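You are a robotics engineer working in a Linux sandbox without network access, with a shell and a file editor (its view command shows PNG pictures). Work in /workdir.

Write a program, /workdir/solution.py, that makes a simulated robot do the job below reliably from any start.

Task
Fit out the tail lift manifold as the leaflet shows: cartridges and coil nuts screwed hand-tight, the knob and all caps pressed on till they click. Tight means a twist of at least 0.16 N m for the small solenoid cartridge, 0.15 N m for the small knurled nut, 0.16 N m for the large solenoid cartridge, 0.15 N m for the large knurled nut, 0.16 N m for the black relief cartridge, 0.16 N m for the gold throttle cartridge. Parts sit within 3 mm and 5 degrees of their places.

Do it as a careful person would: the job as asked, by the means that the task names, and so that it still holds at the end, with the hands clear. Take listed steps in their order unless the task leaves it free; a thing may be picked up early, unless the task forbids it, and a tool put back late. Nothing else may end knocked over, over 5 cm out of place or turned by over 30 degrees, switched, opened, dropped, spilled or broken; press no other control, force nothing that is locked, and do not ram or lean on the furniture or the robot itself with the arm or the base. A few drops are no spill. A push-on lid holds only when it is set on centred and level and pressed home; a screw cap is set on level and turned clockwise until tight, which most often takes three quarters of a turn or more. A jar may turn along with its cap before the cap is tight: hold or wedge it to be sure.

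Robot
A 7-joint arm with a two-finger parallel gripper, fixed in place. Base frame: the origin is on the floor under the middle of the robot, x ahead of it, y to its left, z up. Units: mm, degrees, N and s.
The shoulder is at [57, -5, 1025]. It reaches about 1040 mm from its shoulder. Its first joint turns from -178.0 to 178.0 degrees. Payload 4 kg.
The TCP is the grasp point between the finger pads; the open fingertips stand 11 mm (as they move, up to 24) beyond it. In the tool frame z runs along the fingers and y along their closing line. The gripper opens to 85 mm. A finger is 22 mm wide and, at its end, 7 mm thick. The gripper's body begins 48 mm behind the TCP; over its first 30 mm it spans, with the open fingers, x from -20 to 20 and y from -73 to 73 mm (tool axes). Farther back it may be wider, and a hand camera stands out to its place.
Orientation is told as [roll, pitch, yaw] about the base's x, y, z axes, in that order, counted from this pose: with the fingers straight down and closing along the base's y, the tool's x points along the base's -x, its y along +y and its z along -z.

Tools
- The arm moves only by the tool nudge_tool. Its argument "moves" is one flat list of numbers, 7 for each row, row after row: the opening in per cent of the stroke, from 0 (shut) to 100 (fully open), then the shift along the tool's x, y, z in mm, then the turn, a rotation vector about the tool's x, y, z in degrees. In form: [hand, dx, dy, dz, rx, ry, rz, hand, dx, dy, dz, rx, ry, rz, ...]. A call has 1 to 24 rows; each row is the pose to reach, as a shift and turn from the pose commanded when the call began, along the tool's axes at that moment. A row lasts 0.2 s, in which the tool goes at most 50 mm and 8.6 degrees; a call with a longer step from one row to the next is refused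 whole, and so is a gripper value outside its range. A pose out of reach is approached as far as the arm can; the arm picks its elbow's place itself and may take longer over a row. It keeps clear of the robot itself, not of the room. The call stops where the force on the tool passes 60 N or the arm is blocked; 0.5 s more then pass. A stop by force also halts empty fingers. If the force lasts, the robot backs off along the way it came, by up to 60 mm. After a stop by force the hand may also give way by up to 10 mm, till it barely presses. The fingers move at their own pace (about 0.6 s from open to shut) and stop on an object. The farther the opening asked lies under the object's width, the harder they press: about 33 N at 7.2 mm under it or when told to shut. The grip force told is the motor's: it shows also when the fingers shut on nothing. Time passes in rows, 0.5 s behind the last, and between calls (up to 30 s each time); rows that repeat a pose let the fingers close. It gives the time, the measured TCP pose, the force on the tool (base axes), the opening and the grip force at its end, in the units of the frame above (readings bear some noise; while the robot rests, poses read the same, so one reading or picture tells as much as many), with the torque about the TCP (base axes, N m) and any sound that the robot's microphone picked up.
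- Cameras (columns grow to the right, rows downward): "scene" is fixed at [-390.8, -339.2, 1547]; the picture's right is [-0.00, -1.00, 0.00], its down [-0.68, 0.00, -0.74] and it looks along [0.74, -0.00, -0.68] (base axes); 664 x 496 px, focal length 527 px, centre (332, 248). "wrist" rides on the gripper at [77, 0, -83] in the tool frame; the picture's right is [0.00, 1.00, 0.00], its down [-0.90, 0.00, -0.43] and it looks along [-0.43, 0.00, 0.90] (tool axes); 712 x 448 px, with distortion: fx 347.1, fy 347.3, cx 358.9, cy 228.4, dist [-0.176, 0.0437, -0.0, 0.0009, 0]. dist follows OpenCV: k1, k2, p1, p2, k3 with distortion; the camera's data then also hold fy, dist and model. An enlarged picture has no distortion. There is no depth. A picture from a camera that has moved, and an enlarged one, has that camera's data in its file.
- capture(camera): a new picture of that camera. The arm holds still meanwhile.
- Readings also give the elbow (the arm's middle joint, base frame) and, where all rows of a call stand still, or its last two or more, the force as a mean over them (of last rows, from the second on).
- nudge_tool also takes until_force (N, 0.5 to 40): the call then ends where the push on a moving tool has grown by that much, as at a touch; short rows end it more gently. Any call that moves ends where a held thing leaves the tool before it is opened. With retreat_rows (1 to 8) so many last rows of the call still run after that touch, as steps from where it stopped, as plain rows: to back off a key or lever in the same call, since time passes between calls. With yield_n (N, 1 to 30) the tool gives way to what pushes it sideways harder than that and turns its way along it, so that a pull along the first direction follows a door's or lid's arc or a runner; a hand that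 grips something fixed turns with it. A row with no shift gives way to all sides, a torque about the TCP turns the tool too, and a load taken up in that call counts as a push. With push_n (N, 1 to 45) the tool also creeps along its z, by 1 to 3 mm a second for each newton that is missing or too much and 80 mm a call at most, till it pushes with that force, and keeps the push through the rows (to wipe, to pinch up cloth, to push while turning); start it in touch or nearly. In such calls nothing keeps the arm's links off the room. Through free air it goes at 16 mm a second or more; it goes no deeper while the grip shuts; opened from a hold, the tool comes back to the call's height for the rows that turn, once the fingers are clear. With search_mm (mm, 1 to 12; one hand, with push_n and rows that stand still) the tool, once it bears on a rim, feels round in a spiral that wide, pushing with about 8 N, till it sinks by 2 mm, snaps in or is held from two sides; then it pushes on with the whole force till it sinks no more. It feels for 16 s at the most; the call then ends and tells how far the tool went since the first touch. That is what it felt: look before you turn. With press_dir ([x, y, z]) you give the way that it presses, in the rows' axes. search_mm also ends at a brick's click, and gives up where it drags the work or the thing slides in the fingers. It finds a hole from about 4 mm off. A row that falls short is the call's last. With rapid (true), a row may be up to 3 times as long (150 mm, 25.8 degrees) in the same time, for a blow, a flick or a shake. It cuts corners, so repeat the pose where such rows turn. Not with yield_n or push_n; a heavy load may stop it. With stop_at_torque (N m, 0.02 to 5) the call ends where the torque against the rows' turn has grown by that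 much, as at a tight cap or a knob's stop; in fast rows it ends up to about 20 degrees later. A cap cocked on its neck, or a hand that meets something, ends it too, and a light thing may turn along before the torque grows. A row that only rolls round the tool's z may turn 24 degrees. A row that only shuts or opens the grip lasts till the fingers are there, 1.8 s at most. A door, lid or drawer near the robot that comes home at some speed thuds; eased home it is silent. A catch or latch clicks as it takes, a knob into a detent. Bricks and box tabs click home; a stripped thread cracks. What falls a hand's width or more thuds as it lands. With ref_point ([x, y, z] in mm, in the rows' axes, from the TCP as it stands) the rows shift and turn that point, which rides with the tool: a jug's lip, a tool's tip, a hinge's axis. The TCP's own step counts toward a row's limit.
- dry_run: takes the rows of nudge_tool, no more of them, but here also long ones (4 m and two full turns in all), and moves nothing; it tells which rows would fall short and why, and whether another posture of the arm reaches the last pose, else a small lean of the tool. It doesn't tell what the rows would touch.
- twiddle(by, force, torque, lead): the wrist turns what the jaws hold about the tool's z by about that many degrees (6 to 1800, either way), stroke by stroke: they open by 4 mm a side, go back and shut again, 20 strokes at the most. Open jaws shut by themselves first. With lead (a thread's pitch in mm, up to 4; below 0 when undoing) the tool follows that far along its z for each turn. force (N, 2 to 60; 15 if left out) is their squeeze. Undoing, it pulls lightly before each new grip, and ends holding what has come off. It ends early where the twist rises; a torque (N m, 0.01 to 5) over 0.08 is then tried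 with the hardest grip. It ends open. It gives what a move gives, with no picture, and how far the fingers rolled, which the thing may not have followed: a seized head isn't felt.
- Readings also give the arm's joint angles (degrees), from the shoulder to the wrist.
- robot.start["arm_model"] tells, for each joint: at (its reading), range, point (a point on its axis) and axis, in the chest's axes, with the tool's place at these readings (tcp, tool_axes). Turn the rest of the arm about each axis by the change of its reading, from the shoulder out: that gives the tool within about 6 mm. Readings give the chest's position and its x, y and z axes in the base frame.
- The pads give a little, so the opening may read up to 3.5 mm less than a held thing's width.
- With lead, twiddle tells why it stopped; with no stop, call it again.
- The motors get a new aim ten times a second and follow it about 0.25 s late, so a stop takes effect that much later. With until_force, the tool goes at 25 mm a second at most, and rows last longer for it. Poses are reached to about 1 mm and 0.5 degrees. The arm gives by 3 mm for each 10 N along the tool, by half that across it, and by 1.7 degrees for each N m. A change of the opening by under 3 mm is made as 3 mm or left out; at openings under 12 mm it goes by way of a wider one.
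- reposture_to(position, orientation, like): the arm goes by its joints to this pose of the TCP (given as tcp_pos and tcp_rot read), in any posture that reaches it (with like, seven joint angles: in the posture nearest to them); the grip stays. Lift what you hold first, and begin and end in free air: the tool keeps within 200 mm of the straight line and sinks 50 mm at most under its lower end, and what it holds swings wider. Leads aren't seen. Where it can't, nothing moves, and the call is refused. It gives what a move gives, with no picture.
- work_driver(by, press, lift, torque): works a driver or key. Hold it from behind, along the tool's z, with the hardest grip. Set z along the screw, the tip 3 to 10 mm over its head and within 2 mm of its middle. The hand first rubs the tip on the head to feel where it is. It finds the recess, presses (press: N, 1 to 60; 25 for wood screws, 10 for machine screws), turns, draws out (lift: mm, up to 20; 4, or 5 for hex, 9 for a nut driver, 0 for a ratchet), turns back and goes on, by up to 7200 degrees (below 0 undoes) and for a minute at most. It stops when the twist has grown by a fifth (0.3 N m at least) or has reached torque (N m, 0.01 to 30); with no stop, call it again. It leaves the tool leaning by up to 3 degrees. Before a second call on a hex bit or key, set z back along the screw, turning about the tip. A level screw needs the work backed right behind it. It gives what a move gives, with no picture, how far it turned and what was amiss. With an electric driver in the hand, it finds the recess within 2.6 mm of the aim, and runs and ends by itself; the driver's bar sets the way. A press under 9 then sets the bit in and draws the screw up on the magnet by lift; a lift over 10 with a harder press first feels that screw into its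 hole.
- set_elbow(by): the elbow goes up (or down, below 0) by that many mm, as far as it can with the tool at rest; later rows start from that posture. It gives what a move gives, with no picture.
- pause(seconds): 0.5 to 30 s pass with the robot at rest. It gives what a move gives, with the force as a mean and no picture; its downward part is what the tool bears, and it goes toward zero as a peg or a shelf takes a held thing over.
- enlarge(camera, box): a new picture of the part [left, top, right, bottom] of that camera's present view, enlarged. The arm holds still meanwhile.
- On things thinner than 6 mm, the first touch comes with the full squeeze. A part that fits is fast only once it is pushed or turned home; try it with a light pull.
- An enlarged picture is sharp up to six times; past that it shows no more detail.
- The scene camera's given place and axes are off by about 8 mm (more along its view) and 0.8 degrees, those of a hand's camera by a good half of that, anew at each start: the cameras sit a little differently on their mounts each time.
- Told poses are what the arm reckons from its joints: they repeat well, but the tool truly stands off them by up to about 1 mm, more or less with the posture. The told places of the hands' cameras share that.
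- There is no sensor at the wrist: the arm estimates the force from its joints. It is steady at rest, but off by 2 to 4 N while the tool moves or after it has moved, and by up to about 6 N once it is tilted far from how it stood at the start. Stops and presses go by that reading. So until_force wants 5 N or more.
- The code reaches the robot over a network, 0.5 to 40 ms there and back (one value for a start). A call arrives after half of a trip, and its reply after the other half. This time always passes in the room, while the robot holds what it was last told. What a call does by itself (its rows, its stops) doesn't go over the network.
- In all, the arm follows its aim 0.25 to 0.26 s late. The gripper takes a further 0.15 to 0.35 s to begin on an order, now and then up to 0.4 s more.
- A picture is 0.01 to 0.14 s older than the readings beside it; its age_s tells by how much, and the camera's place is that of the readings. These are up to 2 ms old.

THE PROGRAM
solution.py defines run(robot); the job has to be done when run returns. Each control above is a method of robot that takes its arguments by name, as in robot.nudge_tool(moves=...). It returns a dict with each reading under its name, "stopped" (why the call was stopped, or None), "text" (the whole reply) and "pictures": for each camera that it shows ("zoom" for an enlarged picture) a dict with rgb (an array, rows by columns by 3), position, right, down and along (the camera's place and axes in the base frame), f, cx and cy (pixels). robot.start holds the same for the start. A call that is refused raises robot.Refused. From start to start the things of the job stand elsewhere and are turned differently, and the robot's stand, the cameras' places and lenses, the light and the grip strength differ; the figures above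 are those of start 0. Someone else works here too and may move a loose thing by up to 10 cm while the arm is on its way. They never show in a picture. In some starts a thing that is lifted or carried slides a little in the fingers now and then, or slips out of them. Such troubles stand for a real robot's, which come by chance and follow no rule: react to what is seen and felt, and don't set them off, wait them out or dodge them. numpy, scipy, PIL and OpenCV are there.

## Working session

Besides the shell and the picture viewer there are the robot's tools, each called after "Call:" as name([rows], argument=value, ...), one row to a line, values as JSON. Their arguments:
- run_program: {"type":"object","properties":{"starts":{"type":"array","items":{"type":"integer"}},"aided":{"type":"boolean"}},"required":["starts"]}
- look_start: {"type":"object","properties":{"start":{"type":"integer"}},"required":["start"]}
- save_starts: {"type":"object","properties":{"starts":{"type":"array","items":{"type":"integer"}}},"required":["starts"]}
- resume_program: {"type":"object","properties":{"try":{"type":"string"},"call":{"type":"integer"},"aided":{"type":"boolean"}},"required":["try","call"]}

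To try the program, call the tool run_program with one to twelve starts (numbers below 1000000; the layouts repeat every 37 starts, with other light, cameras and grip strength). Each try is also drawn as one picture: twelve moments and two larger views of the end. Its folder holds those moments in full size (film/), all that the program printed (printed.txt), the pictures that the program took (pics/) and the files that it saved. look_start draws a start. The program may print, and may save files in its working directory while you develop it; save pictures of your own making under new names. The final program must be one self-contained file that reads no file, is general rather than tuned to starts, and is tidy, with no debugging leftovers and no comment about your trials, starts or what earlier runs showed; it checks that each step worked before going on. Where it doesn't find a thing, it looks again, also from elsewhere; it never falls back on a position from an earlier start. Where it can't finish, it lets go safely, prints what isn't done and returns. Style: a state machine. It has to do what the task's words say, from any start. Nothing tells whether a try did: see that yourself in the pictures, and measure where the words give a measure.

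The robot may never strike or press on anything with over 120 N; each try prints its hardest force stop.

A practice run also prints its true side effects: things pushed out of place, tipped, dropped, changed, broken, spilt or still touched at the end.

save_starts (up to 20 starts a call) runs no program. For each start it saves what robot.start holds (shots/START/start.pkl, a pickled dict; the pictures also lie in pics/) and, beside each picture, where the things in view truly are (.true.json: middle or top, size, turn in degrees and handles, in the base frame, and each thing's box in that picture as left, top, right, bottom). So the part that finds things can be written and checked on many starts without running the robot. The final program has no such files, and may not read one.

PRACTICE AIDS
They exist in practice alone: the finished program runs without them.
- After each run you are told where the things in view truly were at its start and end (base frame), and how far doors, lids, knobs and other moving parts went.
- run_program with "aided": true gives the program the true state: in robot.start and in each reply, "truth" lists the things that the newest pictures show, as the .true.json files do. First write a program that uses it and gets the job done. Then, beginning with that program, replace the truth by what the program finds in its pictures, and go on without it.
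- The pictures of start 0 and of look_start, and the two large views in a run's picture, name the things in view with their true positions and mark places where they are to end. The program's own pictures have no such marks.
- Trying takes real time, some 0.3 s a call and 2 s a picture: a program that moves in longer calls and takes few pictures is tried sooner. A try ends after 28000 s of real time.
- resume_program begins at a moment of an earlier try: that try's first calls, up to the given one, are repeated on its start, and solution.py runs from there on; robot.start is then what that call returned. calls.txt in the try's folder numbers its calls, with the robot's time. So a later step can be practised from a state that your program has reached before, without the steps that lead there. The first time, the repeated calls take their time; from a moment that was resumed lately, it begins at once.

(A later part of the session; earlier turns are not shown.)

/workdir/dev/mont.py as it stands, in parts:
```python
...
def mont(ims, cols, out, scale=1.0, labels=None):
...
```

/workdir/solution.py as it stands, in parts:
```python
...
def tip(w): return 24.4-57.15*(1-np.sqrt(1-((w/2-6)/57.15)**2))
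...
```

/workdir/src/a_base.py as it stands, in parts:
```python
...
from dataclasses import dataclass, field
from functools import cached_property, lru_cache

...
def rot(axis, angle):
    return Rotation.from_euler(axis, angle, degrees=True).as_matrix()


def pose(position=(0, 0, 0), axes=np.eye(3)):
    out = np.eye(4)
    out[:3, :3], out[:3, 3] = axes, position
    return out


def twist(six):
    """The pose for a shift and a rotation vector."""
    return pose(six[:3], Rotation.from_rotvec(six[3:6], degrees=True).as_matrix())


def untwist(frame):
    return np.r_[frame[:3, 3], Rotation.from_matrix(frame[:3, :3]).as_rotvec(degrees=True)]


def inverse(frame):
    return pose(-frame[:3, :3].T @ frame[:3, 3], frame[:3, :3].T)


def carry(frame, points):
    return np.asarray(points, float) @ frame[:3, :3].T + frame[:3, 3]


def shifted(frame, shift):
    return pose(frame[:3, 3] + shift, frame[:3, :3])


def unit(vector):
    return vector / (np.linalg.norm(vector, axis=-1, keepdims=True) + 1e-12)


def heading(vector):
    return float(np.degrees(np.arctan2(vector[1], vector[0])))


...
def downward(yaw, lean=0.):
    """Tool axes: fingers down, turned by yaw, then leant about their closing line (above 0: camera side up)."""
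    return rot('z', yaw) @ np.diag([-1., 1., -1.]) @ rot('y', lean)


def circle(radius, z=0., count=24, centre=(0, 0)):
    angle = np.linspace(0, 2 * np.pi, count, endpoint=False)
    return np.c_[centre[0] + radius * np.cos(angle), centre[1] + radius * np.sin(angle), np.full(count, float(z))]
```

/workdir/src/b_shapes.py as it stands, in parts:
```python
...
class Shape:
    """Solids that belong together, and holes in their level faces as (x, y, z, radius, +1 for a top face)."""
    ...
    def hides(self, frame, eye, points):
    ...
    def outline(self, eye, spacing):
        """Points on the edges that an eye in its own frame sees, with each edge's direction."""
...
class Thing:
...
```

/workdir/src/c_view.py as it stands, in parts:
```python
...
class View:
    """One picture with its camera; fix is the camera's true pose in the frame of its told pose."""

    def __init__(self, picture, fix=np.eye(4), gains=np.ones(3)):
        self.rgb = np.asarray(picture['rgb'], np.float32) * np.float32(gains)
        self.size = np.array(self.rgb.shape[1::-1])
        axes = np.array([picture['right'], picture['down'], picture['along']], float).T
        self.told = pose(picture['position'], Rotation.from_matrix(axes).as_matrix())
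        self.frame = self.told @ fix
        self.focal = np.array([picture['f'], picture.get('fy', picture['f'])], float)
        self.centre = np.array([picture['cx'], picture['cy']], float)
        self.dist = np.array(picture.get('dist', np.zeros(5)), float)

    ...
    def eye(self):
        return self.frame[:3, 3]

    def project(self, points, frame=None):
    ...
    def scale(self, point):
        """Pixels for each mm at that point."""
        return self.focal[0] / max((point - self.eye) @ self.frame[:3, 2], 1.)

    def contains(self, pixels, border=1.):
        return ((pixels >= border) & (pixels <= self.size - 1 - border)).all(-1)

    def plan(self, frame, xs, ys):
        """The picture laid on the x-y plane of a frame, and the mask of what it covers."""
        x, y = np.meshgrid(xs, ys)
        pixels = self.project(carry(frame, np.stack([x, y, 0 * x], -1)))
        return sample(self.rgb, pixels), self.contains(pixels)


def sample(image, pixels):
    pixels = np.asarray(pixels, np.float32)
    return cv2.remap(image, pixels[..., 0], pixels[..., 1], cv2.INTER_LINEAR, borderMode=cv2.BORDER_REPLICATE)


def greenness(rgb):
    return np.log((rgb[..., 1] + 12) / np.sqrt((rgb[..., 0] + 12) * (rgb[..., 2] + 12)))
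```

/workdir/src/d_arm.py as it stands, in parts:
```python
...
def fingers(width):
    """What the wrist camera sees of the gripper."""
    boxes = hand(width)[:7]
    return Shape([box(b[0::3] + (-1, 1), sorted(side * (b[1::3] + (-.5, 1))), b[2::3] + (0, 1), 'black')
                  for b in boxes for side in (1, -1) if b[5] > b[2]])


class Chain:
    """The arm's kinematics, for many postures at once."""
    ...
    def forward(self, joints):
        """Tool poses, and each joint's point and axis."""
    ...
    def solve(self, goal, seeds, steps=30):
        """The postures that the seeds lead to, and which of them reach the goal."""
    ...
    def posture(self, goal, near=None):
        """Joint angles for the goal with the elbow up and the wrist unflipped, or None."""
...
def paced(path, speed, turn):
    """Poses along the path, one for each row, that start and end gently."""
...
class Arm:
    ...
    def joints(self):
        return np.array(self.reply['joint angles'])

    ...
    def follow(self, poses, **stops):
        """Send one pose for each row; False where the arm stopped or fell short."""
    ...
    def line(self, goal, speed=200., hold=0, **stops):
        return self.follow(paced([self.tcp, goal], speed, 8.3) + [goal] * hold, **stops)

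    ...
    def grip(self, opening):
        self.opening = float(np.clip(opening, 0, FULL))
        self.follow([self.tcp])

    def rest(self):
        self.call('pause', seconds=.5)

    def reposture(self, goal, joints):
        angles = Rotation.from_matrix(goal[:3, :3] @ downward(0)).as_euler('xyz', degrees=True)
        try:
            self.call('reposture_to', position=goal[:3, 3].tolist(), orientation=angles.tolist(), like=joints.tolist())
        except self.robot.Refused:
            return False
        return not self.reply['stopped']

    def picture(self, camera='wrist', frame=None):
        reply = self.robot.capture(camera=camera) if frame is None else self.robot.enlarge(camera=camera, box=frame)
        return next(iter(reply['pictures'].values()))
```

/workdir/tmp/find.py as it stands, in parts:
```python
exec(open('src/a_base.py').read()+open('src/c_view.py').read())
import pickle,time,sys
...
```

View /workdir/tmp/a.png

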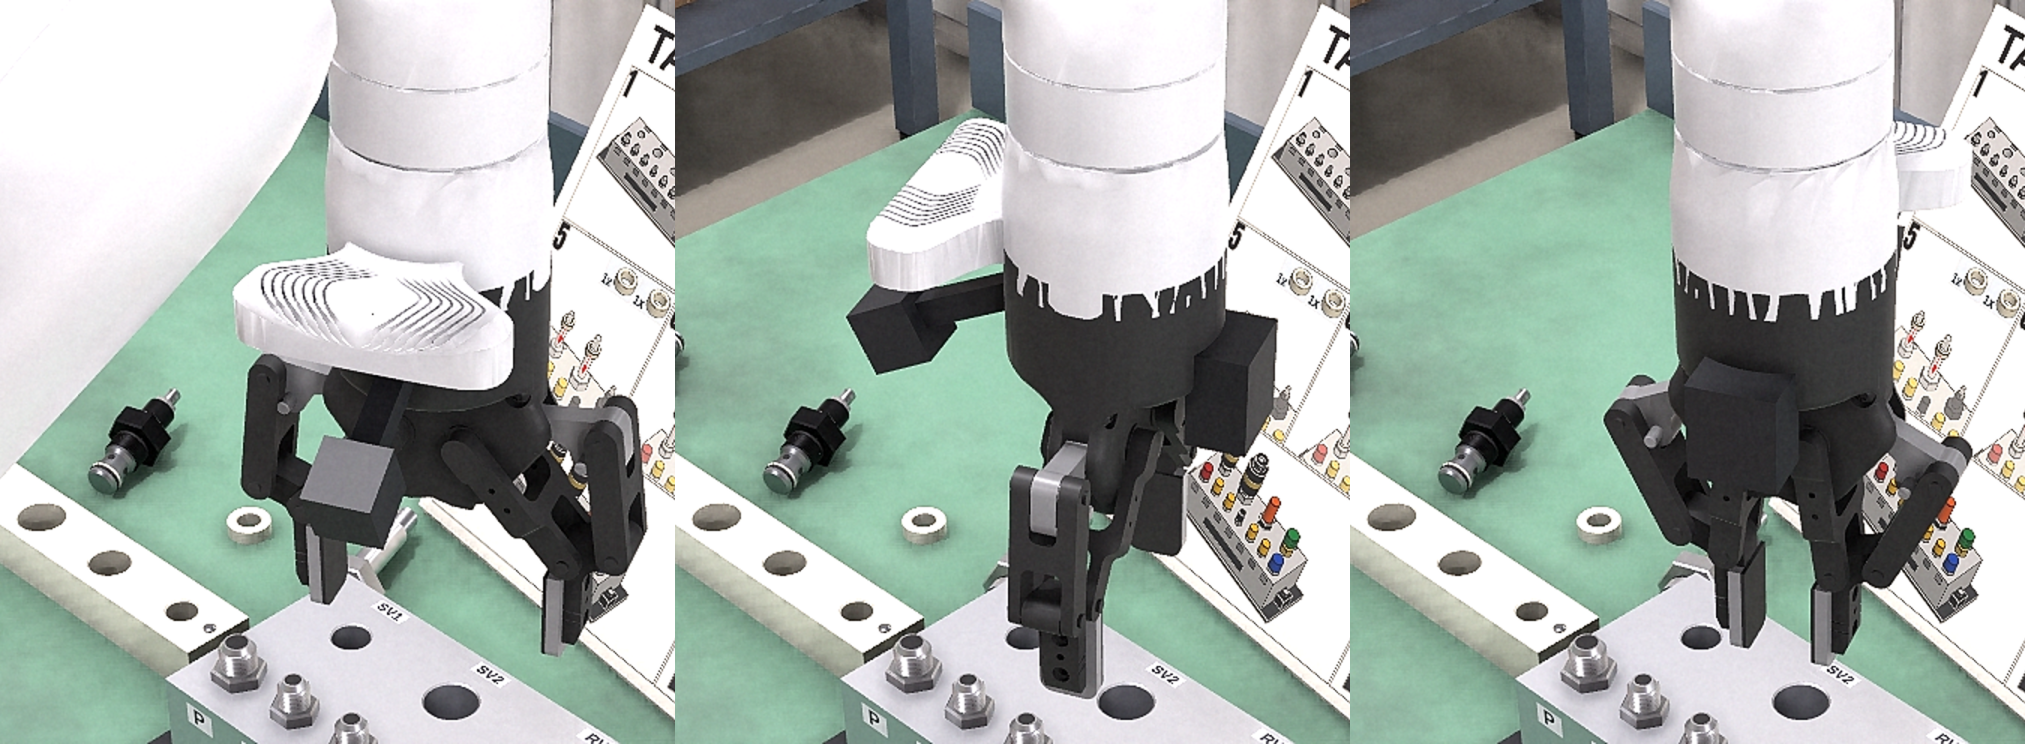

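```bash
cd /workdir; df -h . | tail -1; cat > dev/build.sh <<'E'
#!/bin/bash
# usage: build.sh [dev files...]  -> solution.py from src/*.py plus dev extras
cd /workdir; cat src/[a-z]_*.py "$@" > solution.py; python -c "import ast;ast.parse(open('solution.py').read())" && wc -l solution.py
E
chmod +x dev/build.sh
cat > dev/lib.py <<'E'
import glob,pickle,sys,time,json,os
for _f in sorted(glob.glob('/workdir/src/[a-z]_*.py')): exec(compile(open(_f).read(),_f,'exec'))
sys.path.insert(0,'/workdir/dev'); from mont import mont
np.set_printoptions(precision=2,suppress=True,linewidth=200)
def load(d):
    L=pickle.load(open(d+'/log.pkl','rb'))
    for l in L:
        if 'pic' in l and 'rgb' not in l['pic']: l['pic']['rgb']=cv2.imdecode(l['png'],1)
    return L
def bgr(v,gain=1.): return np.clip(v.rgb[...,::-1]*gain,0,255).astype(np.uint8).copy()
def dots(im,px,col=(0,0,255),r=1.,k=1):
    for p in px: cv2.circle(im,tuple(int(x) for x in np.round(((p+.5)*k-.5)*16)),int(16*r),col,-1,16,4)
def draw(im,v,t,col=(0,0,255),k=1):
    p,_=t.shape.outline(carry(inverse(t.frame),v.eye),3/v.scale(t.middle)/k); dots(im,v.project(carry(t.frame,p)),col,.8,k)
E
cat > src/e_bench.py <<'E'

# ---------------------------------------------------------------- what stands on the bench

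BENCH = 740.
HEIGHT = 68.
BORES = {'SV1': (-105, 25.5, 10.), 'SV2': (-35, 25.5, 13.7), 'RV': (35, 25.5, 11.6), 'FC': (105, 25.5, 8.5)}
PORTS = {name: (40 * index - 120, -34.3, radius) for index, (name, radius) in enumerate(
    {'P': 5.4, 'A1': 3.9, 'B1': 3.9, 'M': 1.9, 'A2': 3.9, 'B2': 3.9, 'T': 7.4}.items())}


def find_manifold(view, step=4.):
    """The likeliest pose of the manifold in a picture, or None: dark bores and ports on plain metal amid green."""
    xs = ys = np.arange(-1100, 1100, step)
    rgb, covered = view.plan(pose((0, 0, BENCH + HEIGHT)), xs, ys)
    light = cv2.GaussianBlur(np.log(rgb.mean(2) + 20), (0, 0), 1.)
    closed = cv2.morphologyEx(light, cv2.MORPH_CLOSE, cv2.getStructuringElement(cv2.MORPH_ELLIPSE, (11, 11)))
    spots = np.clip((closed - light) / .4, 0, 1) * covered
    green = np.clip(greenness(rgb) / .2, 0, 1) * covered
    plain = (1 - spots) * (1 - green) * covered * (rgb.mean(2) > 70)
    rows, columns = np.nonzero((cv2.blur(plain, (15, 15)) > .4) & (np.hypot(*np.meshgrid(xs, ys)) < 880))
    if not len(rows):
        return None

    def mean(image, points, yaw):
        x, y = np.rint(np.array(points)[:, :2] @ rot('z', yaw)[:2, :2].T / step).astype(int).T
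        return image[rows[:, None] + y, columns[:, None] + x].mean(1)

    found = []
    for yaw in range(0, 360, 3):
        score = (mean(spots, list(BORES.values()), yaw) * (.3 + mean(spots, list(PORTS.values()), yaw))
                 * mean(plain, list(product((-134, -70, 0, 70, 134), (12, 32, 50))), yaw) ** 2
                 * (.3 + mean(green, list(product((-120, -40, 40, 120), (-85, 78))), yaw)))
        found.append((score.max(), xs[columns[score.argmax()]], ys[rows[score.argmax()]], yaw))
    score, x, y, yaw = max(found)
    return pose((x, y, BENCH + HEIGHT), rot('z', yaw)) if score > .3 else None
E
sed -i 's/^from functools import cached_property, lru_cache/&\nfrom itertools import product/' src/a_base.py
cat > dev/log.py <<'E'

import pickle, sys, time
np.set_printoptions(precision=2, suppress=True, linewidth=200)
LOG = []
def _picture(self, camera='wrist', frame=None, tag=''):
    reply = self.robot.capture(camera=camera) if frame is None else self.robot.enlarge(camera=camera, box=frame)
    P = next(iter(reply['pictures'].values()))
    LOG.append(dict(tag=tag or getattr(self, 'tag', ''), pic={k: v for k, v in P.items() if k != 'rgb'}, png=cv2.imencode('.png', np.ascontiguousarray(P['rgb']))[1],
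                    tcp=self.tcp, width=self.width, joints=self.joints, truth=reply.get('truth'), t=self.reply['time_s'], fix=self.fix))
    return P
Arm.picture = _picture
def save_log(): pickle.dump(LOG, open('log.pkl', 'wb'))
def quiet(): sys.stdout = open('out.txt', 'w', buffering=1)
E
cat > dev/r1.py <<'E'

def run(robot):
    quiet(); t0 = time.time()
    try: work(robot)
    finally: save_log(); print('real', time.time() - t0)
def work(robot):
    a = Arm(robot); C = a.chain; a.rest()
    mount = inverse(a.tcp) @ View(robot.start['pictures']['wrist']).told; print(untwist(mount))
    M = find_manifold(View(robot.start['pictures']['scene'])); print(untwist(M), a.tcp[:3, 3], a.joints)
    def go(g):
        q = C.posture(g, a.joints); t = a.reply['time_s']
        path = list(C.forward(np.linspace(a.joints, q, 20))[0]); path[0] = a.tcp; path[-1] = g
        ok = a.follow(paced(path, 235, 8.2) + [g]); e = untwist(inverse(g) @ a.tcp); a.rest()
        print('go', ok, e, untwist(inverse(g) @ a.tcp), q.round(), a.joints.round(), round(a.reply['time_s'] - t, 1), a.reply['contact_force'])
    def station(x, y, z, lean):
        p = carry(M, (x, y, z)); R = downward(heading(M[:3, 1]) + 180, lean); return pose(p - R @ mount[:3, 3], R)
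    g = station(0, 40, 340, 18); print(a.reposture(g, C.posture(g)), a.reply['time_s'], a.joints); a.rest()
    M = find_manifold(View(a.picture(tag='first'))); print(untwist(M)); LOG[-1]['M'] = M
    for x in (-420, -220, 0, 200, 380):
        go(station(x, 50, 310, 17)); a.picture(tag='survey')
    yaw = heading(M[:3, 1]) + 180
    for x, z, rolls in ((0, 135, (130, 0, -130)), (-90, 70, (-90, 0, 90)), (90, 70, (90, 0, -90))):
        for r in rolls:
            go(pose(carry(M, (x, -10, z)), downward(yaw + r))); a.picture(tag='cal')
    a.grip(0); a.picture(tag='shut'); go(pose(carry(M, (0, 0, 45)), downward(yaw)))
    for k in range(2):
        a.line(shifted(a.tcp, (0, 0, -40)), 15, until_force=7); print('touch', a.tcp[2, 3] - tip(0), a.reply['contact_force']); LOG[-1]['touch'] = a.tcp[2, 3]
        a.rest(); print(a.tcp[2, 3] - tip(0), a.reply['contact_force']); a.line(shifted(a.tcp, (0, 0, 6)), 50)
    a.line(shifted(a.tcp, (0, 0, 150)))
    if abs(M[0, 3] - 453) < 5 and abs(M[1, 3] + 340) < 5:
        S = View(robot.start['pictures']['scene']); r, d, l = S.told[:3, :3].T
        for R, ws in ((np.c_[r, -l, d] @ np.diag([-1, -1, 1]), (0,)), (np.c_[-l, -r, d], (0, 40, 85))):
            p = S.eye + l * 800 + d * 60; p += (0, 0, 0); g = pose(p, R); print(np.linalg.det(R), p)
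            q = C.posture(g); print(q)
            if q is None: continue
            print(a.reposture(g, q)); a.rest()
            for w in ws:
                a.grip(w); a.rest(); c = S.project(carry(a.tcp, (0, 0, -70))); a.picture('scene', [int(c[0] - 107), int(c[1] - 80), int(c[0] + 107), int(c[1] + 80)], tag='hand')
E
dev/build.sh dev/log.py dev/r1.py
```

```text
/dev/vda        252G  1.7G   80G   3% /
561 solution.py
```

Call:
run_program(starts=[0,1,2])

```text
start 0: the program ran to its end; ended at 84 s after 57 calls; force stops 0; side effects: none; picture: runs/011_start0/film.png
truly, at the start (base frame, mm): small coil spacer middle [725.0, -218.0, 744.0], turned -17.0 degrees; small valve coil middle [474.0, -79.0, 760.0], turned 51.0 degrees; large coil spacer middle [259.0, -325.0, 744.0], turned -66.0 degrees; large valve coil middle [424.0, -181.0, 765.0], turned -57.0 degrees; small solenoid cartridge middle [857.0, -36.0, 753.0], turned -106.0 degrees; small knurled nut middle [330.0, -227.0, 747.0], turned -56.0 degrees; large solenoid cartridge middle [666.0, -283.0, 757.0], turned 60.0 degrees; large knurled nut middle [619.0, -62.0, 747.0], turned -69.0 degrees; black relief cartridge middle [797.0, -149.0, 757.0], turned 62.0 degrees; gold throttle cartridge middle [771.0, 91.0, 753.0], turned -97.0 degrees; orange tamper cap middle [186.0, -514.0, 752.0], turned -162.0 degrees; green throttle knob middle [346.0, -655.0, 749.0], turned -138.0 degrees; red port cap middle [151.0, -335.0, 748.0], turned -37.0 degrees; yellow port cap middle [406.0, -501.0, 748.0], turned -112.0 degrees; yellow port cap middle [236.0, -547.0, 748.0], turned -109.0 degrees; black port cap middle [228.0, -458.0, 748.0], turned -33.0 degrees
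truly, at the end (base frame, mm): small coil spacer middle [725.0, -218.0, 744.0], turned -17.0 degrees; small valve coil middle [474.0, -79.0, 760.0], turned 51.0 degrees; large coil spacer middle [259.0, -325.0, 744.0], turned -66.0 degrees; large valve coil middle [424.0, -181.0, 765.0], turned -57.0 degrees; small solenoid cartridge middle [857.0, -36.0, 753.0], turned -106.0 degrees; small knurled nut middle [330.0, -227.0, 747.0], turned -56.0 degrees; large solenoid cartridge middle [666.0, -283.0, 757.0], turned 60.0 degrees; large knurled nut middle [619.0, -62.0, 747.0], turned -69.0 degrees; black relief cartridge middle [797.0, -149.0, 757.0], turned 62.0 degrees; gold throttle cartridge middle [771.0, 91.0, 753.0], turned -97.0 degrees; orange tamper cap middle [186.0, -514.0, 752.0], turned -162.0 degrees; green throttle knob middle [346.0, -655.0, 749.0], turned -138.0 degrees; red port cap middle [151.0, -335.0, 748.0], turned -37.0 degrees; yellow port cap middle [406.0, -501.0, 748.0], turned -112.0 degrees; yellow port cap middle [236.0, -547.0, 748.0], turned -109.0 degrees; black port cap middle [228.0, -458.0, 748.0], turned -33.0 degrees

start 1: the program ran to its end; ended at 87 s after 57 calls; force stops 0; side effects: none; picture: runs/011_start1/film.png
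truly, at the start (base frame, mm): small coil spacer middle [623.0, -28.0, 744.0], turned 23.0 degrees; small valve coil middle [415.0, -249.0, 760.0], turned -109.0 degrees; large coil spacer middle [727.0, -43.0, 744.0], turned -78.0 degrees; large valve coil middle [839.0, -237.0, 765.0], turned -112.0 degrees; small solenoid cartridge middle [655.0, -341.0, 753.0], turned -70.0 degrees; small knurled nut middle [768.0, -191.0, 747.0], turned 139.0 degrees; large solenoid cartridge middle [637.0, -164.0, 758.0], turned 109.0 degrees; large knurled nut middle [408.0, -336.0, 747.0], turned 29.0 degrees; black relief cartridge middle [517.0, -66.0, 757.0], turned -72.0 degrees; gold throttle cartridge middle [671.0, 69.0, 753.0], turned 0.0 degrees; orange tamper cap middle [461.0, -205.0, 752.0], turned 163.0 degrees; green throttle knob middle [283.0, -351.0, 749.0], turned -3.0 degrees; red port cap middle [190.0, -728.0, 748.0], turned -10.0 degrees; yellow port cap middle [567.0, -480.0, 748.0], turned 143.0 degrees; yellow port cap middle [162.0, -539.0, 748.0], turned 146.0 degrees; black port cap middle [318.0, -660.0, 748.0], turned -52.0 degrees
truly, at the end (base frame, mm): small coil spacer middle [623.0, -28.0, 744.0], turned 23.0 degrees; small valve coil middle [415.0, -249.0, 760.0], turned -109.0 degrees; large coil spacer middle [727.0, -43.0, 744.0], turned -78.0 degrees; large valve coil middle [839.0, -237.0, 765.0], turned -112.0 degrees; small solenoid cartridge middle [655.0, -341.0, 753.0], turned -70.0 degrees; small knurled nut middle [768.0, -191.0, 747.0], turned 139.0 degrees; large solenoid cartridge middle [637.0, -164.0, 758.0], turned 109.0 degrees; large knurled nut middle [408.0, -336.0, 747.0], turned 29.0 degrees; black relief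 cartridge middle [517.0, -66.0, 757.0], turned -72.0 degrees; gold throttle cartridge middle [671.0, 69.0, 753.0], turned 0.0 degrees; orange tamper cap middle [461.0, -205.0, 752.0], turned 163.0 degrees; green throttle knob middle [283.0, -351.0, 749.0], turned -3.0 degrees; red port cap middle [190.0, -728.0, 748.0], turned -10.0 degrees; yellow port cap middle [567.0, -480.0, 748.0], turned 143.0 degrees; yellow port cap middle [162.0, -539.0, 748.0], turned 146.0 degrees; black port cap middle [318.0, -660.0, 748.0], turned -52.0 degrees

start 2: the program ran to its end; ended at 85 s after 57 calls; force stops 1, the hardest at 60 N; side effects: none; picture: runs/011_start2/film.png
truly, at the start (base frame, mm): small coil spacer middle [617.0, -271.0, 744.0], turned 48.0 degrees; small valve coil middle [785.0, 22.0, 760.0], turned -174.0 degrees; large coil spacer middle [285.0, -220.0, 744.0], turned -137.0 degrees; large valve coil middle [555.0, -61.0, 765.0], turned -147.0 degrees; small solenoid cartridge middle [656.0, -15.0, 753.0], turned 139.0 degrees; small knurled nut middle [501.0, -95.0, 747.0], turned 39.0 degrees; large solenoid cartridge middle [617.0, 80.0, 758.0], turned -176.0 degrees; large knurled nut middle [499.0, -473.0, 747.0], turned -18.0 degrees; black relief cartridge middle [346.0, -299.0, 757.0], turned 15.0 degrees; gold throttle cartridge middle [668.0, -144.0, 781.0], turned 26.0 degrees; orange tamper cap middle [441.0, -172.0, 752.0], turned -68.0 degrees; green throttle knob middle [207.0, -630.0, 749.0], turned 52.0 degrees; red port cap middle [138.0, -522.0, 748.0], turned 40.0 degrees; yellow port cap middle [244.0, -367.0, 748.0], turned 30.0 degrees; yellow port cap middle [262.0, -527.0, 748.0], turned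 100.0 degrees; black port cap middle [134.0, -466.0, 748.0], turned 104.0 degrees
truly, at the end (base frame, mm): small coil spacer middle [617.0, -271.0, 744.0], turned 48.0 degrees; small valve coil middle [785.0, 22.0, 760.0], turned -174.0 degrees; large coil spacer middle [285.0, -220.0, 744.0], turned -137.0 degrees; large valve coil middle [555.0, -61.0, 765.0], turned -147.0 degrees; small solenoid cartridge middle [656.0, -15.0, 753.0], turned 139.0 degrees; small knurled nut middle [501.0, -95.0, 747.0], turned 39.0 degrees; large solenoid cartridge middle [617.0, 80.0, 758.0], turned -176.0 degrees; large knurled nut middle [499.0, -473.0, 747.0], turned -18.0 degrees; black relief cartridge middle [346.0, -299.0, 757.0], turned 15.0 degrees; gold throttle cartridge middle [668.0, -144.0, 781.0], turned 26.0 degrees; orange tamper cap middle [441.0, -172.0, 752.0], turned -68.0 degrees; green throttle knob middle [207.0, -630.0, 749.0], turned 52.0 degrees; red port cap middle [138.0, -522.0, 748.0], turned 40.0 degrees; yellow port cap middle [244.0, -367.0, 748.0], turned 30.0 degrees; yellow port cap middle [262.0, -527.0, 748.0], turned 100.0 degrees; black port cap middle [134.0, -466.0, 748.0], turned 104.0 degrees
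```

```bash
cd /workdir; ls runs; cat runs/011_start0/out.txt; tail -n 7 runs/01[23]*/out.txt
```

```text
003_start0
004_start0
005_start0
006_start0
007_start0
008_start0
009_start0
010_start0
011_start0
011_start1
011_start2
[ 77.1    0.02 -83.3  -20.11 -19.91  88.38]
[ 424. -344.  808.   -0.   -0. -135.] [ 450.5   91.2 1048. ] [-30.7  24.8 -64.6  89.5  22.6  80.1 144.2]
True 11.5 [-43.1  13.5  -0.1  94.    0.9  54.6  -2.3]
[ 448. -340.  808.   -0.   -0. -135.]
go True [ 1.47  0.42 -1.12  0.17  0.1   0.1 ] [ 1.63  0.56 -1.18  0.17  0.1   0.1 ] [  2.  47.  -0.  43.  13.  78. -48.] [  3.  47.   3.  43.  10.  78. -47.] 4.8 [-0.5, 0.3, 0.7]
go True [-0.16 -0.03 -0.16  0.17  0.1   0.1 ] [-0.18 -0.24  0.15  0.17  0.1   0.1 ] [-11.  27.   5.  79.   7.  59. -33.] [-13.  27.   2.  79.   9.  59. -34.] 3.2 [1.3, 1.4, 0.3]
go True [ 0.15  0.37 -1.42 -0.07  0.   -0.1 ] [ 0.13  0.02 -1.11 -0.14  0.   -0.19] [-40.  18.   1.  93.   1.  52.  -5.] [-38.  18.   3.  92.   0.  52.  -4.] 3.1 [0.6, 2.4, 0.3]
go True [-0.63  0.2  -0.3   0.04 -0.4   0.19] [-0.54 -0.15 -0.38 -0.06 -0.4   0.19] [-69.  22.  -4.  87.  -6.  55.  23.] [-64.  22.   3.  87.  -9.  56.  26.] 3.2 [0.8, 2.3, 1.6]
go True [-0.01  0.16  0.31 -0.16 -0.    0.19] [ 0.14  0.16 -0.17 -0.16 -0.    0.19] [-83.  35.   2.  66. -13.  66.  44.] [-82.  34.   4.  66. -14.  66.  44.] 2.9 [1.8, 2.2, -1.2]
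go True [ 0.93 -1.21  0.3  -0.1  -0.2  -0.3 ] [ 0.62 -1.29 -0.1  -0.1  -0.2  -0.3 ] [-41.  32.  -0.  83.   0.  65. 126.] [-57.  34. -26.  83.  16.  67. 114.] 5.4 [0.7, 0.0, 0.8]
go True [ 0.45 -0.78 -0.2   0.2  -0.   -0.1 ] [ 0.38 -0.71 -0.2   0.2  -0.   -0.1 ] [-41.  32.  -0.  83.   0.  65.  -4.] [-37.  32.   7.  83.  -4.  66.  -0.] 5.3 [0.2, 2.1, 0.3]
go True [0.4  0.37 0.   0.1  0.   0.2 ] [ 0.31  0.26 -0.1   0.1   0.    0.2 ] [ -41.   32.   -0.   83.    0.   65. -134.] [ -18.   35.   39.   84.  -22.   69. -115.] 5.4 [1.2, 1.4, 0.5]
go True [-0.01 -0.03  0.    0.2  -0.1  -0.1 ] [-0.09 -0.1   0.    0.2  -0.1   0.  ] [ -31.   38.    0.   85.   -0.   57. -104.] [-16.  39.  26.  86. -19.  59. -88.] 3.1 [0.3, 0.0, -0.2]
go True [-0.32  0.34  0.2  -0.2  -0.2  -0.2 ] [-0.39  0.27  0.1  -0.2  -0.2  -0.2 ] [-31.  38.   0.  86.  -0.  57. -14.] [-29.  38.   3.  85.  -2.  57. -12.] 4.4 [0.2, -0.3, -0.4]
go True [-0.27  0.31  0.4   0.    0.    0.3 ] [-0.13  0.31  0.3  -0.1  -0.    0.3 ] [-31.  38.   0.  85.  -0.  57.  76.] [-44.  40. -21.  85.  16.  58.  64.] 4.3 [0.4, 0.7, 1.5]
go True [-0.3   0.31  0.7   0.2   0.4  -0.3 ] [ 0.06  0.52  0.2   0.1   0.4  -0.3 ] [-51.  36.  -0.  88.   0.  56.  96.] [-65.  38. -21.  87.  15.  57.  84.] 3.1 [1.1, 0.6, 0.4]
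go True [-0.39  0.01  0.   -0.1  -0.1   0.3 ] [-0.47  0.09  0.   -0.1  -0.1   0.2 ] [-51.  36.  -0.  88.   0.  56.   6.] [-49.  36.   4.  88.  -2.  56.   8.] 4.5 [1.2, 0.5, 0.5]
go True [-0.76 -0.67  0.    0.3  -0.   -0.1 ] [-0.69 -0.6   0.    0.3  -0.   -0.1 ] [-51.  36.  -0.  88.   0.  56. -84.] [-36.  38.  26.  89. -18.  58. -68.] 4.4 [0.8, -0.4, 0.7]
go True [ 0.07 -0.21  0.3  -0.1  -0.2  -0.  ] [-0.14  0.57  0.4  -0.1  -0.2  -0.  ] [-41.  39.  -0.  88.  -0.  53.  -4.] [-40.  39.   2.  88.  -2.  53.  -2.] 4.4 [0.1, 1.0, 1.4]
touch 808.7158333394427 [-1.2, 1.4, 2.6]
808.7158333394427 [-0.9, 1.3, 2.3]
touch 808.7158333394427 [0.3, 0.3, 1.4]
808.7158333394427 [0.4, 0.0, 1.3]
real 39.28734993934631tail: cannot open 'runs/01[23]*/out.txt' for reading: No such file or directory
```

```bash
cd /workdir; cut -c1-200 runs/011_start2/out.txt | grep -nE "False|touch|real|^\[" ; tail -n 5 runs/011_start1/out.txt; cat > tmp/q.py <<'E'
exec(open('dev/lib.py').read())
L=load('runs/011_start2'); mont([bgr(View(l['pic'])) for l in L],4,'tmp/a.png',.55,[f"{i} {l['tag']}" for i,l in enumerate(L)])
E
python tmp/q.py; cat runs/011_start2/printed.txt | cut -c1-300
```

```text
1:[ 77.65  -0.11 -83.44 -20.08 -19.99  88.41]
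2:[ 404. -368.  808.   -0.   -0. -135.] [ 522.1 -153.8 1023. ] [   6.6   28.5   41.3   79.   -18.7   79.2 -145.3]
4:[ 412. -376.  808.   -0.   -0. -135.]
20:touch 808.5158333394428 [0.6, -0.3, 1.2]
22:touch 818.4158333394428 [0.7, 0.3, 6.7]
24:real 39.360384464263916
touch 807.1158333394428 [0.8, 1.4, 1.1]
807.1158333394428 [0.9, 1.3, 1.2]
touch 807.0158333394428 [-0.5, 0.7, 1.0]
807.0158333394428 [-0.2, 0.5, 0.6]
real 41.653857946395874
```

View /workdir/tmp/a.png

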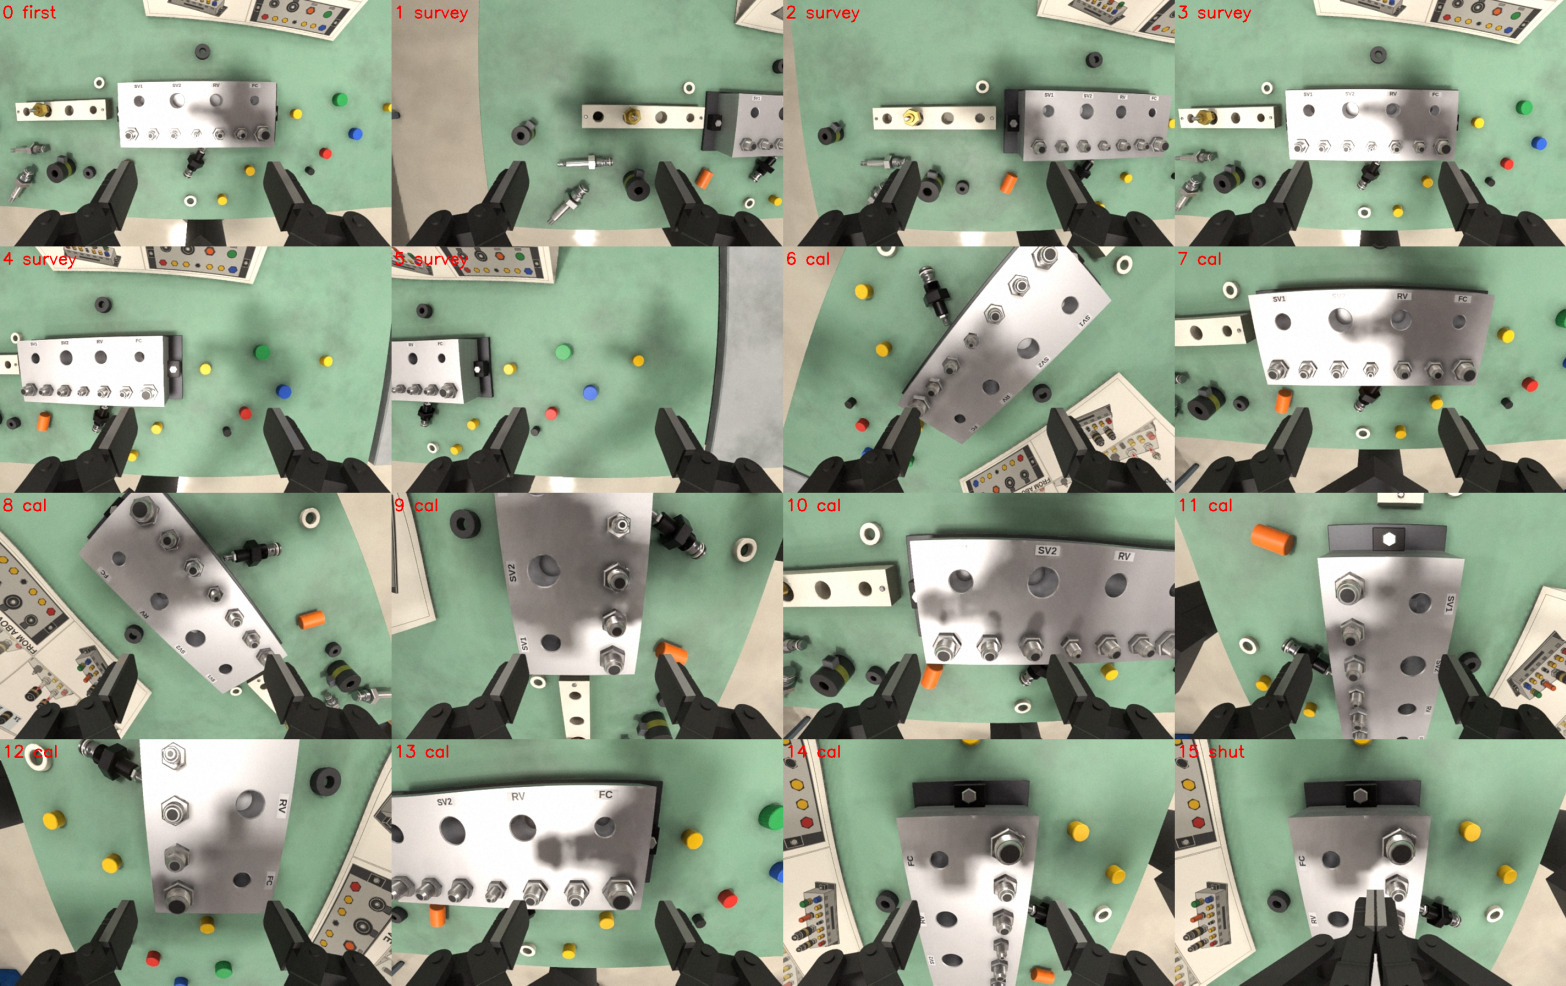

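```bash
cd /workdir; sed -n '19,24p' runs/011_start2/out.txt | cut -c1-200; tail -n 9 runs/011_start2/calls.txt; tail -n 9 runs/011_start1/calls.txt; cat > dev/r2.py <<'E'

def brief(r): return ' | '.join(l for l in r['text'].split('\n') if l.split(':')[0] not in ('elbow','chest position','chest axes','truth','joint angles','finger_force','tcp_rot','width','wrist_torque') and not l.startswith('joints allow'))
def run(robot):
    import pickle
    if 'arm_model' not in robot.start: print('no arm model on resume', list(robot.start))
    Chain.__init__ = lambda s, x: None
    a = Arm(robot); a.opening = 0; print(brief(robot.start))
    for k in range(4):
        a.line(shifted(a.tcp, (0, 0, 6)), 50); print(brief(a.reply))
        a.line(shifted(a.tcp, (0, 0, -40)), 15, until_force=7); print(brief(a.reply))
        a.rest()
E
dev/build.sh dev/log.py dev/r2.py
```

```text
go True [-0.07 -0.07  0.3  -0.4  -0.2  -0.2 ] [ 0.    0.14  0.1  -0.4  -0.2  -0.1 ] [-47.  39.  -0.  88.  -0.  53.   2.] [-46.  39.   1.  88.  -0.  53.   2.] 4.5 [0.1, 0.1, -0.4]
touch 808.5158333394428 [0.6, -0.3, 1.2]
808.5158333394428 [0.7, -0.5, 0.9]
touch 818.4158333394428 [0.7, 0.3, 6.7]
819.2158333394427 [0.8, 0.0, 6.4]
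real 39.360384464263916
49 75.2 s nudge_tool
50 76.2 s pause
51 78.7 s nudge_tool
52 79.7 s pause
53 80.4 s nudge_tool
54 81.9 s nudge_tool
55 82.5 s pause
56 83.2 s nudge_tool
57 85.0 s nudge_tool
49 76.5 s nudge_tool
50 77.5 s pause
51 80.2 s nudge_tool
52 81.2 s pause
53 81.9 s nudge_tool
54 83.4 s nudge_tool
55 84.5 s pause
56 85.2 s nudge_tool
57 86.9 s nudge_tool
534 solution.py
```

Call:
resume_program(try="runs/011_start2", call=52, aided=true)

```text
start 2: the program ran to its end; ended at 92 s after 12 calls; force stops 1, the hardest at 60 N; side effects: none; picture: runs/012_start2/film.png
truly, at the start (base frame, mm): small coil spacer middle [617.0, -271.0, 744.0], turned 48.0 degrees; small valve coil middle [785.0, 22.0, 760.0], turned -174.0 degrees; large coil spacer middle [285.0, -220.0, 744.0], turned -137.0 degrees; large valve coil middle [555.0, -61.0, 765.0], turned -147.0 degrees; small solenoid cartridge middle [656.0, -15.0, 753.0], turned 139.0 degrees; small knurled nut middle [501.0, -95.0, 747.0], turned 39.0 degrees; large solenoid cartridge middle [617.0, 80.0, 758.0], turned -176.0 degrees; large knurled nut middle [499.0, -473.0, 747.0], turned -18.0 degrees; black relief cartridge middle [346.0, -299.0, 757.0], turned 15.0 degrees; gold throttle cartridge middle [668.0, -144.0, 781.0], turned 26.0 degrees; orange tamper cap middle [441.0, -172.0, 752.0], turned -68.0 degrees; green throttle knob middle [207.0, -630.0, 749.0], turned 52.0 degrees; red port cap middle [138.0, -522.0, 748.0], turned 40.0 degrees; yellow port cap middle [244.0, -367.0, 748.0], turned 30.0 degrees; yellow port cap middle [262.0, -527.0, 748.0], turned 100.0 degrees; black port cap middle [134.0, -466.0, 748.0], turned 104.0 degrees
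truly, at the end (base frame, mm): small coil spacer middle [617.0, -271.0, 744.0], turned 48.0 degrees; small valve coil middle [785.0, 22.0, 760.0], turned -174.0 degrees; large coil spacer middle [285.0, -220.0, 744.0], turned -137.0 degrees; large valve coil middle [555.0, -61.0, 765.0], turned -147.0 degrees; small solenoid cartridge middle [656.0, -15.0, 753.0], turned 139.0 degrees; small knurled nut middle [501.0, -95.0, 747.0], turned 39.0 degrees; large solenoid cartridge middle [617.0, 80.0, 758.0], turned -176.0 degrees; large knurled nut middle [499.0, -473.0, 747.0], turned -18.0 degrees; black relief cartridge middle [346.0, -299.0, 757.0], turned 15.0 degrees; gold throttle cartridge middle [668.0, -144.0, 781.0], turned 26.0 degrees; orange tamper cap middle [441.0, -172.0, 752.0], turned -68.0 degrees; green throttle knob middle [207.0, -630.0, 749.0], turned 52.0 degrees; red port cap middle [138.0, -522.0, 748.0], turned 40.0 degrees; yellow port cap middle [244.0, -367.0, 748.0], turned 30.0 degrees; yellow port cap middle [262.0, -527.0, 748.0], turned 100.0 degrees; black port cap middle [134.0, -466.0, 748.0], turned 104.0 degrees
time_s: 79.7 | tcp_pos: [411.8, -376.6, 832.5] | contact_force: [0.7, -0.5, 0.9] | mean force: [0.67, -0.45, 1.1]
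time_s: 80.4 | tcp_pos: [412.6, -376.5, 838.5] | contact_force: [0.3, 0.5, -1.1]
time_s: 81.9 | tcp_pos: [413.8, -378.1, 842.4] | contact_force: [0.7, 0.3, 6.7] | stopped in row 5: the force on the tool changed by as much as was asked; the commanded pose now lies on the row's line, as far along as the tool got
time_s: 83.2 | tcp_pos: [411.6, -376.3, 838.4] | contact_force: [0.5, -0.5, -0.2] | stops so far: 1, the hardest at 60 N
time_s: 84.7 | tcp_pos: [411.7, -376.4, 832.4] | contact_force: [0.0, -0.7, 1.2] | stops so far: 1, the hardest at 60 N | stopped in row 5: the force on the tool changed by as much as was asked; the commanded pose now lies on the row's line, as far along as the tool got
time_s: 86.5 | tcp_pos: [411.7, -376.2, 838.5] | contact_force: [0.1, -0.3, -0.3] | stops so far: 1, the hardest at 60 N
time_s: 88.0 | tcp_pos: [411.6, -376.4, 832.5] | contact_force: [0.0, -0.6, 1.3] | stops so far: 1, the hardest at 60 N | stopped in row 5: the force on the tool changed by as much as was asked; the commanded pose now lies on the row's line, as far along as the tool got
time_s: 89.8 | tcp_pos: [412.1, -376.0, 838.5] | contact_force: [1.1, -0.5, -1.4] | stops so far: 1, the hardest at 60 N
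time_s: 91.1 | tcp_pos: [412.3, -376.3, 832.6] | contact_force: [-1.2, 1.2, 0.3] | stops so far: 1, the hardest at 60 N | stopped in row 4: the force on the tool changed by as much as was asked; the commanded pose now lies on the row's line, as far along as the tool got
```

```bash
cd /workdir; python - <<'E'
s=open('src/c_view.py').read()
s=s.replace('''    def __init__(self, picture, fix=np.eye(4), gains=np.ones(3)):
        self.rgb = np.asarray(picture['rgb'], np.float32) * np.float32(gains)
''','''    def __init__(self, picture, fix=np.eye(4), gains=np.ones(3), blockers=()):
        self.rgb = np.asarray(picture['rgb'], np.float32) * np.float32(gains)
        self.blockers = list(blockers)
''')
s=s.replace('''    def plan(self, frame, xs, ys):''','''    def shows(self, points, others=()):
        """Which points lie in the picture with nothing known in front of them."""
        seen = self.contains(self.project(points), 3)
        for thing in (*self.blockers, *others):
            if seen.any():
                seen[seen] = ~thing.shape.hides(thing.frame, self.eye, points[seen])
        return seen

    def plan(self, frame, xs, ys):''')
s+='''

class Edges:
    """The edges that a picture shows within reach of a thing's outline."""

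    def __init__(self, view, thing, reach, others=()):
        self.view, self.scale = view, view.scale(thing.middle)
        spacing = max(thing.shape.radius / 28, 2 / self.scale)
        points, ways = thing.shape.outline(carry(inverse(thing.frame), view.eye), spacing)
        pixels = view.project(carry(thing.frame, points))
        along = view.project(carry(thing.frame, points + .1 * ways)) - pixels
        seen = view.shows(carry(thing.frame, points), others) & (np.linalg.norm(along, axis=1) > .02 * self.scale)
        self.share, self.count = seen.mean() if len(seen) else 0., int(seen.sum())
        points, pixels, along = points[seen], pixels[seen], unit(along[seen])
        across = along[:, ::-1] * (1, -1)
        blur = max(.7, .12 * self.scale)
        limit, step = max(reach * self.scale, 1.5), blur / 2
        offsets = np.arange(-limit - 3 * blur, limit + 3 * blur, step)
        found, strong = np.zeros(len(points)), np.zeros(len(points), bool)
        if len(points):
            lines = pixels[:, None] + offsets[:, None] * across[:, None]
            colours = np.mean([sample(view.rgb, lines + side * blur * along[:, None]) for side in (-1.3, 0, 1.3)], 0)
            slope = gaussian_filter1d(colours, 2, axis=1, order=1) * 5
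            light = slope.mean(2, keepdims=True)
            force = np.sqrt(light[..., 0] ** 2 + 4 * ((slope - light) ** 2).sum(2)) / (colours.mean((1, 2))[:, None] + 40)
            peaks = (force >= np.roll(force, 1, 1)) & (force > np.roll(force, -1, 1)) & (abs(offsets) < limit)
            best = (peaks * np.minimum(force, .3 + .3 * force) * np.exp(-.7 * (offsets / limit) ** 2)).argmax(1)
            before, peak, after = (force[np.arange(len(best)), best + side] for side in (-1, 0, 1))
            found = offsets[best] + step * (after - before) / np.maximum(4 * peak - 2 * before - 2 * after, 1e-6)
            strong = (best > 0) & (peak > .06)
        self.points, self.across = points[strong], across[strong]
        self.pixels = (pixels + found[:, None] * across)[strong]

    def errors(self, frame, camera=None):
        """How far, in mm, each edge lies off the outline of the thing in that pose."""
        return ((self.view.project(carry(frame, self.points), camera) - self.pixels) * self.across).sum(1) / self.scale


def descend(errors, spreads, noise, start=None, steps=4):
    """The values, each expected within its spread of zero, that make most of the errors small."""
    spreads = np.array(spreads, float)
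    free = np.flatnonzero(spreads)
    values = np.zeros(len(spreads)) if start is None else start.copy()
    for _ in range(steps):
        error = errors(values)
        slope = np.array([errors(values + .01 * np.eye(len(values))[index]) - error for index in free]).T / .01
        scale = max(noise, 1.2 * np.median(abs(error))) if len(error) else noise
        weighted = slope.T / (scale ** 2 + error ** 2) / 4
        values[free] -= np.linalg.solve(weighted @ slope + np.diag(spreads[free] ** -2.),
                                        weighted @ error + values[free] / spreads[free] ** 2)
    return values


def fit(thing, views, spreads, reaches, others=(), pivot=None):
    """Lay a thing's outline on the pictures' edges; it shifts and turns in the pivot's axes, as far as the spreads let it.

    Gives the fitted thing and the share of its visible outline that the pictures bear out."""
    pivot = pose(thing.middle) if pivot is None else pivot
    within, values = inverse(pivot) @ thing.frame, np.zeros(6)
    for reach in reaches:
        found = [Edges(view, Thing(thing.shape, pivot @ twist(values) @ within), reach, others) for view in views]
        values = descend(lambda six: np.concatenate([edges.errors(pivot @ twist(six) @ within) for edges in found]),
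                         spreads, .15, values)
    frame = pivot @ twist(values) @ within
    close = sum((abs(edges.errors(frame)) < max(.5, .9 / edges.scale)).sum() for edges in found)
    return Thing(thing.shape, frame, thing.kind), close / max(sum(edges.count for edges in found), 20)
'''
open('src/c_view.py','w').write(s)
s=open('src/e_bench.py').read()
s=s.replace('''

def find_manifold''','''
BLOCK = Shape([box((-145, 145), (-60, 60), (8 - HEIGHT, 0), 'metal')], [(x, y, 0, r, 1) for x, y, r in BORES.values()], 5.)


def find_manifold''')
s+='''

def calibrate(views, frame, others, height):
    """The wrist camera's true pose on its mount and the manifold's pose, from pictures taken all round it."""
    spreads = np.r_[[5.] * 3, [.7] * 3, 20, 20, .1, 0, 0, 5, [.3] * 3 * len(views)]
    frame, values = pose((*frame[:2, 3], height), frame[:3, :3]), np.zeros(len(spreads))

    def poses(values, index):
        slack = values[12 + 3 * index:15 + 3 * index]
        return frame @ twist(values[6:12]), shifted(views[index].told, slack) @ twist(values)

    for reach in (7, 4, 2, 1, 1):
        found = []
        for index, view in enumerate(views):
            block, view.frame = poses(values, index)
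            found.append(Edges(view, Thing(BLOCK, block), reach, others))
        values = descend(lambda trial: np.concatenate([e.errors(*poses(trial, i)) for i, e in enumerate(found)]),
                         spreads, .15, values, 3)
    error = np.concatenate([abs(edges.errors(*poses(values, i))) for i, edges in enumerate(found)])
    print(values[12:].reshape(-1,3).T)
    return twist(values), poses(values, 0)[0], (error < .4).sum() / max(sum(edges.count for edges in found), 100)
'''
open('src/e_bench.py','w').write(s)
E
cat >> dev/lib.py <<'E'
def vw(l,fix=np.eye(4),gains=np.ones(3)): return View(l['pic'],fix,gains,[Thing(fingers(round(l['width'])),l['tcp'])])
E
cat > tmp/q.py <<'E'
exec(open('dev/lib.py').read())
ims=[]
for s in (0,1,2):
    L=load(f'runs/011_start{s}'); M=L[0]['M']; t=time.time()
    z=[float(x.split()[1]) for x in open(f'runs/011_start{s}/out.txt') if x.startswith('touch')][0]
    T,q=fit(Thing(BLOCK,M),[vw(L[0])],(20,20,0,0,0,5),(8,5,2,1)); print(untwist(T.frame),q,time.time()-t)
    V=[vw(l) for l in L if l['tag']=='cal']
    fix,M,q=calibrate(V,T.frame,(),z); print(untwist(fix),untwist(M),q,time.time()-t)
    pickle.dump((fix,M),open(f'runs/011_start{s}/cal.pkl','wb'))
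    for l in (L[1],L[3],L[5],L[10]):
        T,q=fit(Thing(BLOCK,M),[vw(l,fix)],(2,2,2,0,0,.5),(2,1)); print('  ',untwist(inverse(M)@T.frame),q)
    for l in (L[10],L[15]):
        v=vw(l,fix); im=bgr(v); draw(im,v,Thing(BLOCK,M)); draw(im,v,v.blockers[0],(255,255,0)); ims.append(im)
mont(ims[:4],2,'tmp/a.png')
E
python tmp/q.py
```

```text
[ 452.08 -343.45  808.     -0.     -0.   -135.19] 0.9533678756476683 0.044783592224121094
[[-0.08 -0.16  0.18 -0.13 -0.1   0.29 -0.15  0.25 -0.09]
 [-0.26 -0.03 -0.02  0.14 -0.15  0.18  0.09  0.18 -0.13]
 [ 0.51 -0.12 -0.01 -0.2  -0.09  0.04  0.03 -0.12 -0.03]]
[-1.34  4.06 -0.7   0.28 -0.18 -0.01] [ 451.69 -339.57  808.71   -0.     -0.   -135.1 ] 0.8056962025316455 1.0327997207641602
   [-0.67  0.47  0.01  0.    0.   -0.05] 0.8303571428571429
   [-0.05  0.65  0.19  0.    0.   -0.05] 0.9325842696629213
   [0.85 0.84 0.51 0.   0.   0.04] 0.9290780141843972
   [-0.18 -0.03  0.11  0.    0.    0.01] 0.8774509803921569
[ 489.59 -368.96  808.     -0.     -0.   -135.37] 0.7875647668393783 0.037804603576660156
[[-0.71 -0.28 -0.32  0.32  0.13  0.11  0.29  0.38  0.09]
 [ 0.49  0.15  0.21  0.16 -0.1  -0.61 -0.37  0.07 -0.01]
 [-0.06  0.08 -0.12  0.32  0.17 -0.17 -0.25 -0.08  0.11]]
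[ 1.24  1.06  2.43  0.61  0.38 -0.13] [ 487.37 -372.32  807.12   -0.     -0.   -135.13] 0.507778469197262 0.8903512954711914
   [ 0.14  0.98 -0.72  0.    0.   -0.25] 0.896551724137931
   [-0.38  1.03 -0.27  0.    0.   -0.04] 0.9333333333333333
   [-0.44  1.3  -0.43  0.    0.    0.04] 0.935251798561151
   [ 0.08 -0.06 -0.06  0.    0.    0.05] 0.8382352941176471
[ 413.74 -377.6   808.     -0.     -0.   -135.11] 0.8808290155440415 0.024552583694458008
[[ 0.04 -0.03 -0.08 -0.06 -0.24 -0.17  0.19  0.19  0.16]
 [-0.01  0.11  0.04 -0.29 -0.2  -0.1   0.12  0.11  0.2 ]
 [-0.2   0.18 -0.07  0.26  0.16 -0.19 -0.07 -0.02 -0.03]]
[-1.44 -1.79 -3.67 -0.07 -0.3  -0.18] [ 418.06 -375.31  808.51   -0.     -0.   -134.88] 0.7544483985765125 0.7639846801757812
   [-1.19  0.12 -0.09  0.    0.   -0.03] 0.8916666666666667
   [-0.07  0.34  0.69  0.    0.   -0.12] 0.9344262295081968
   [ 1.45 -0.39 -0.15  0.    0.   -0.07] 0.9375
   [-0.34  0.04 -0.22  0.    0.    0.03] 0.8557692307692307
```

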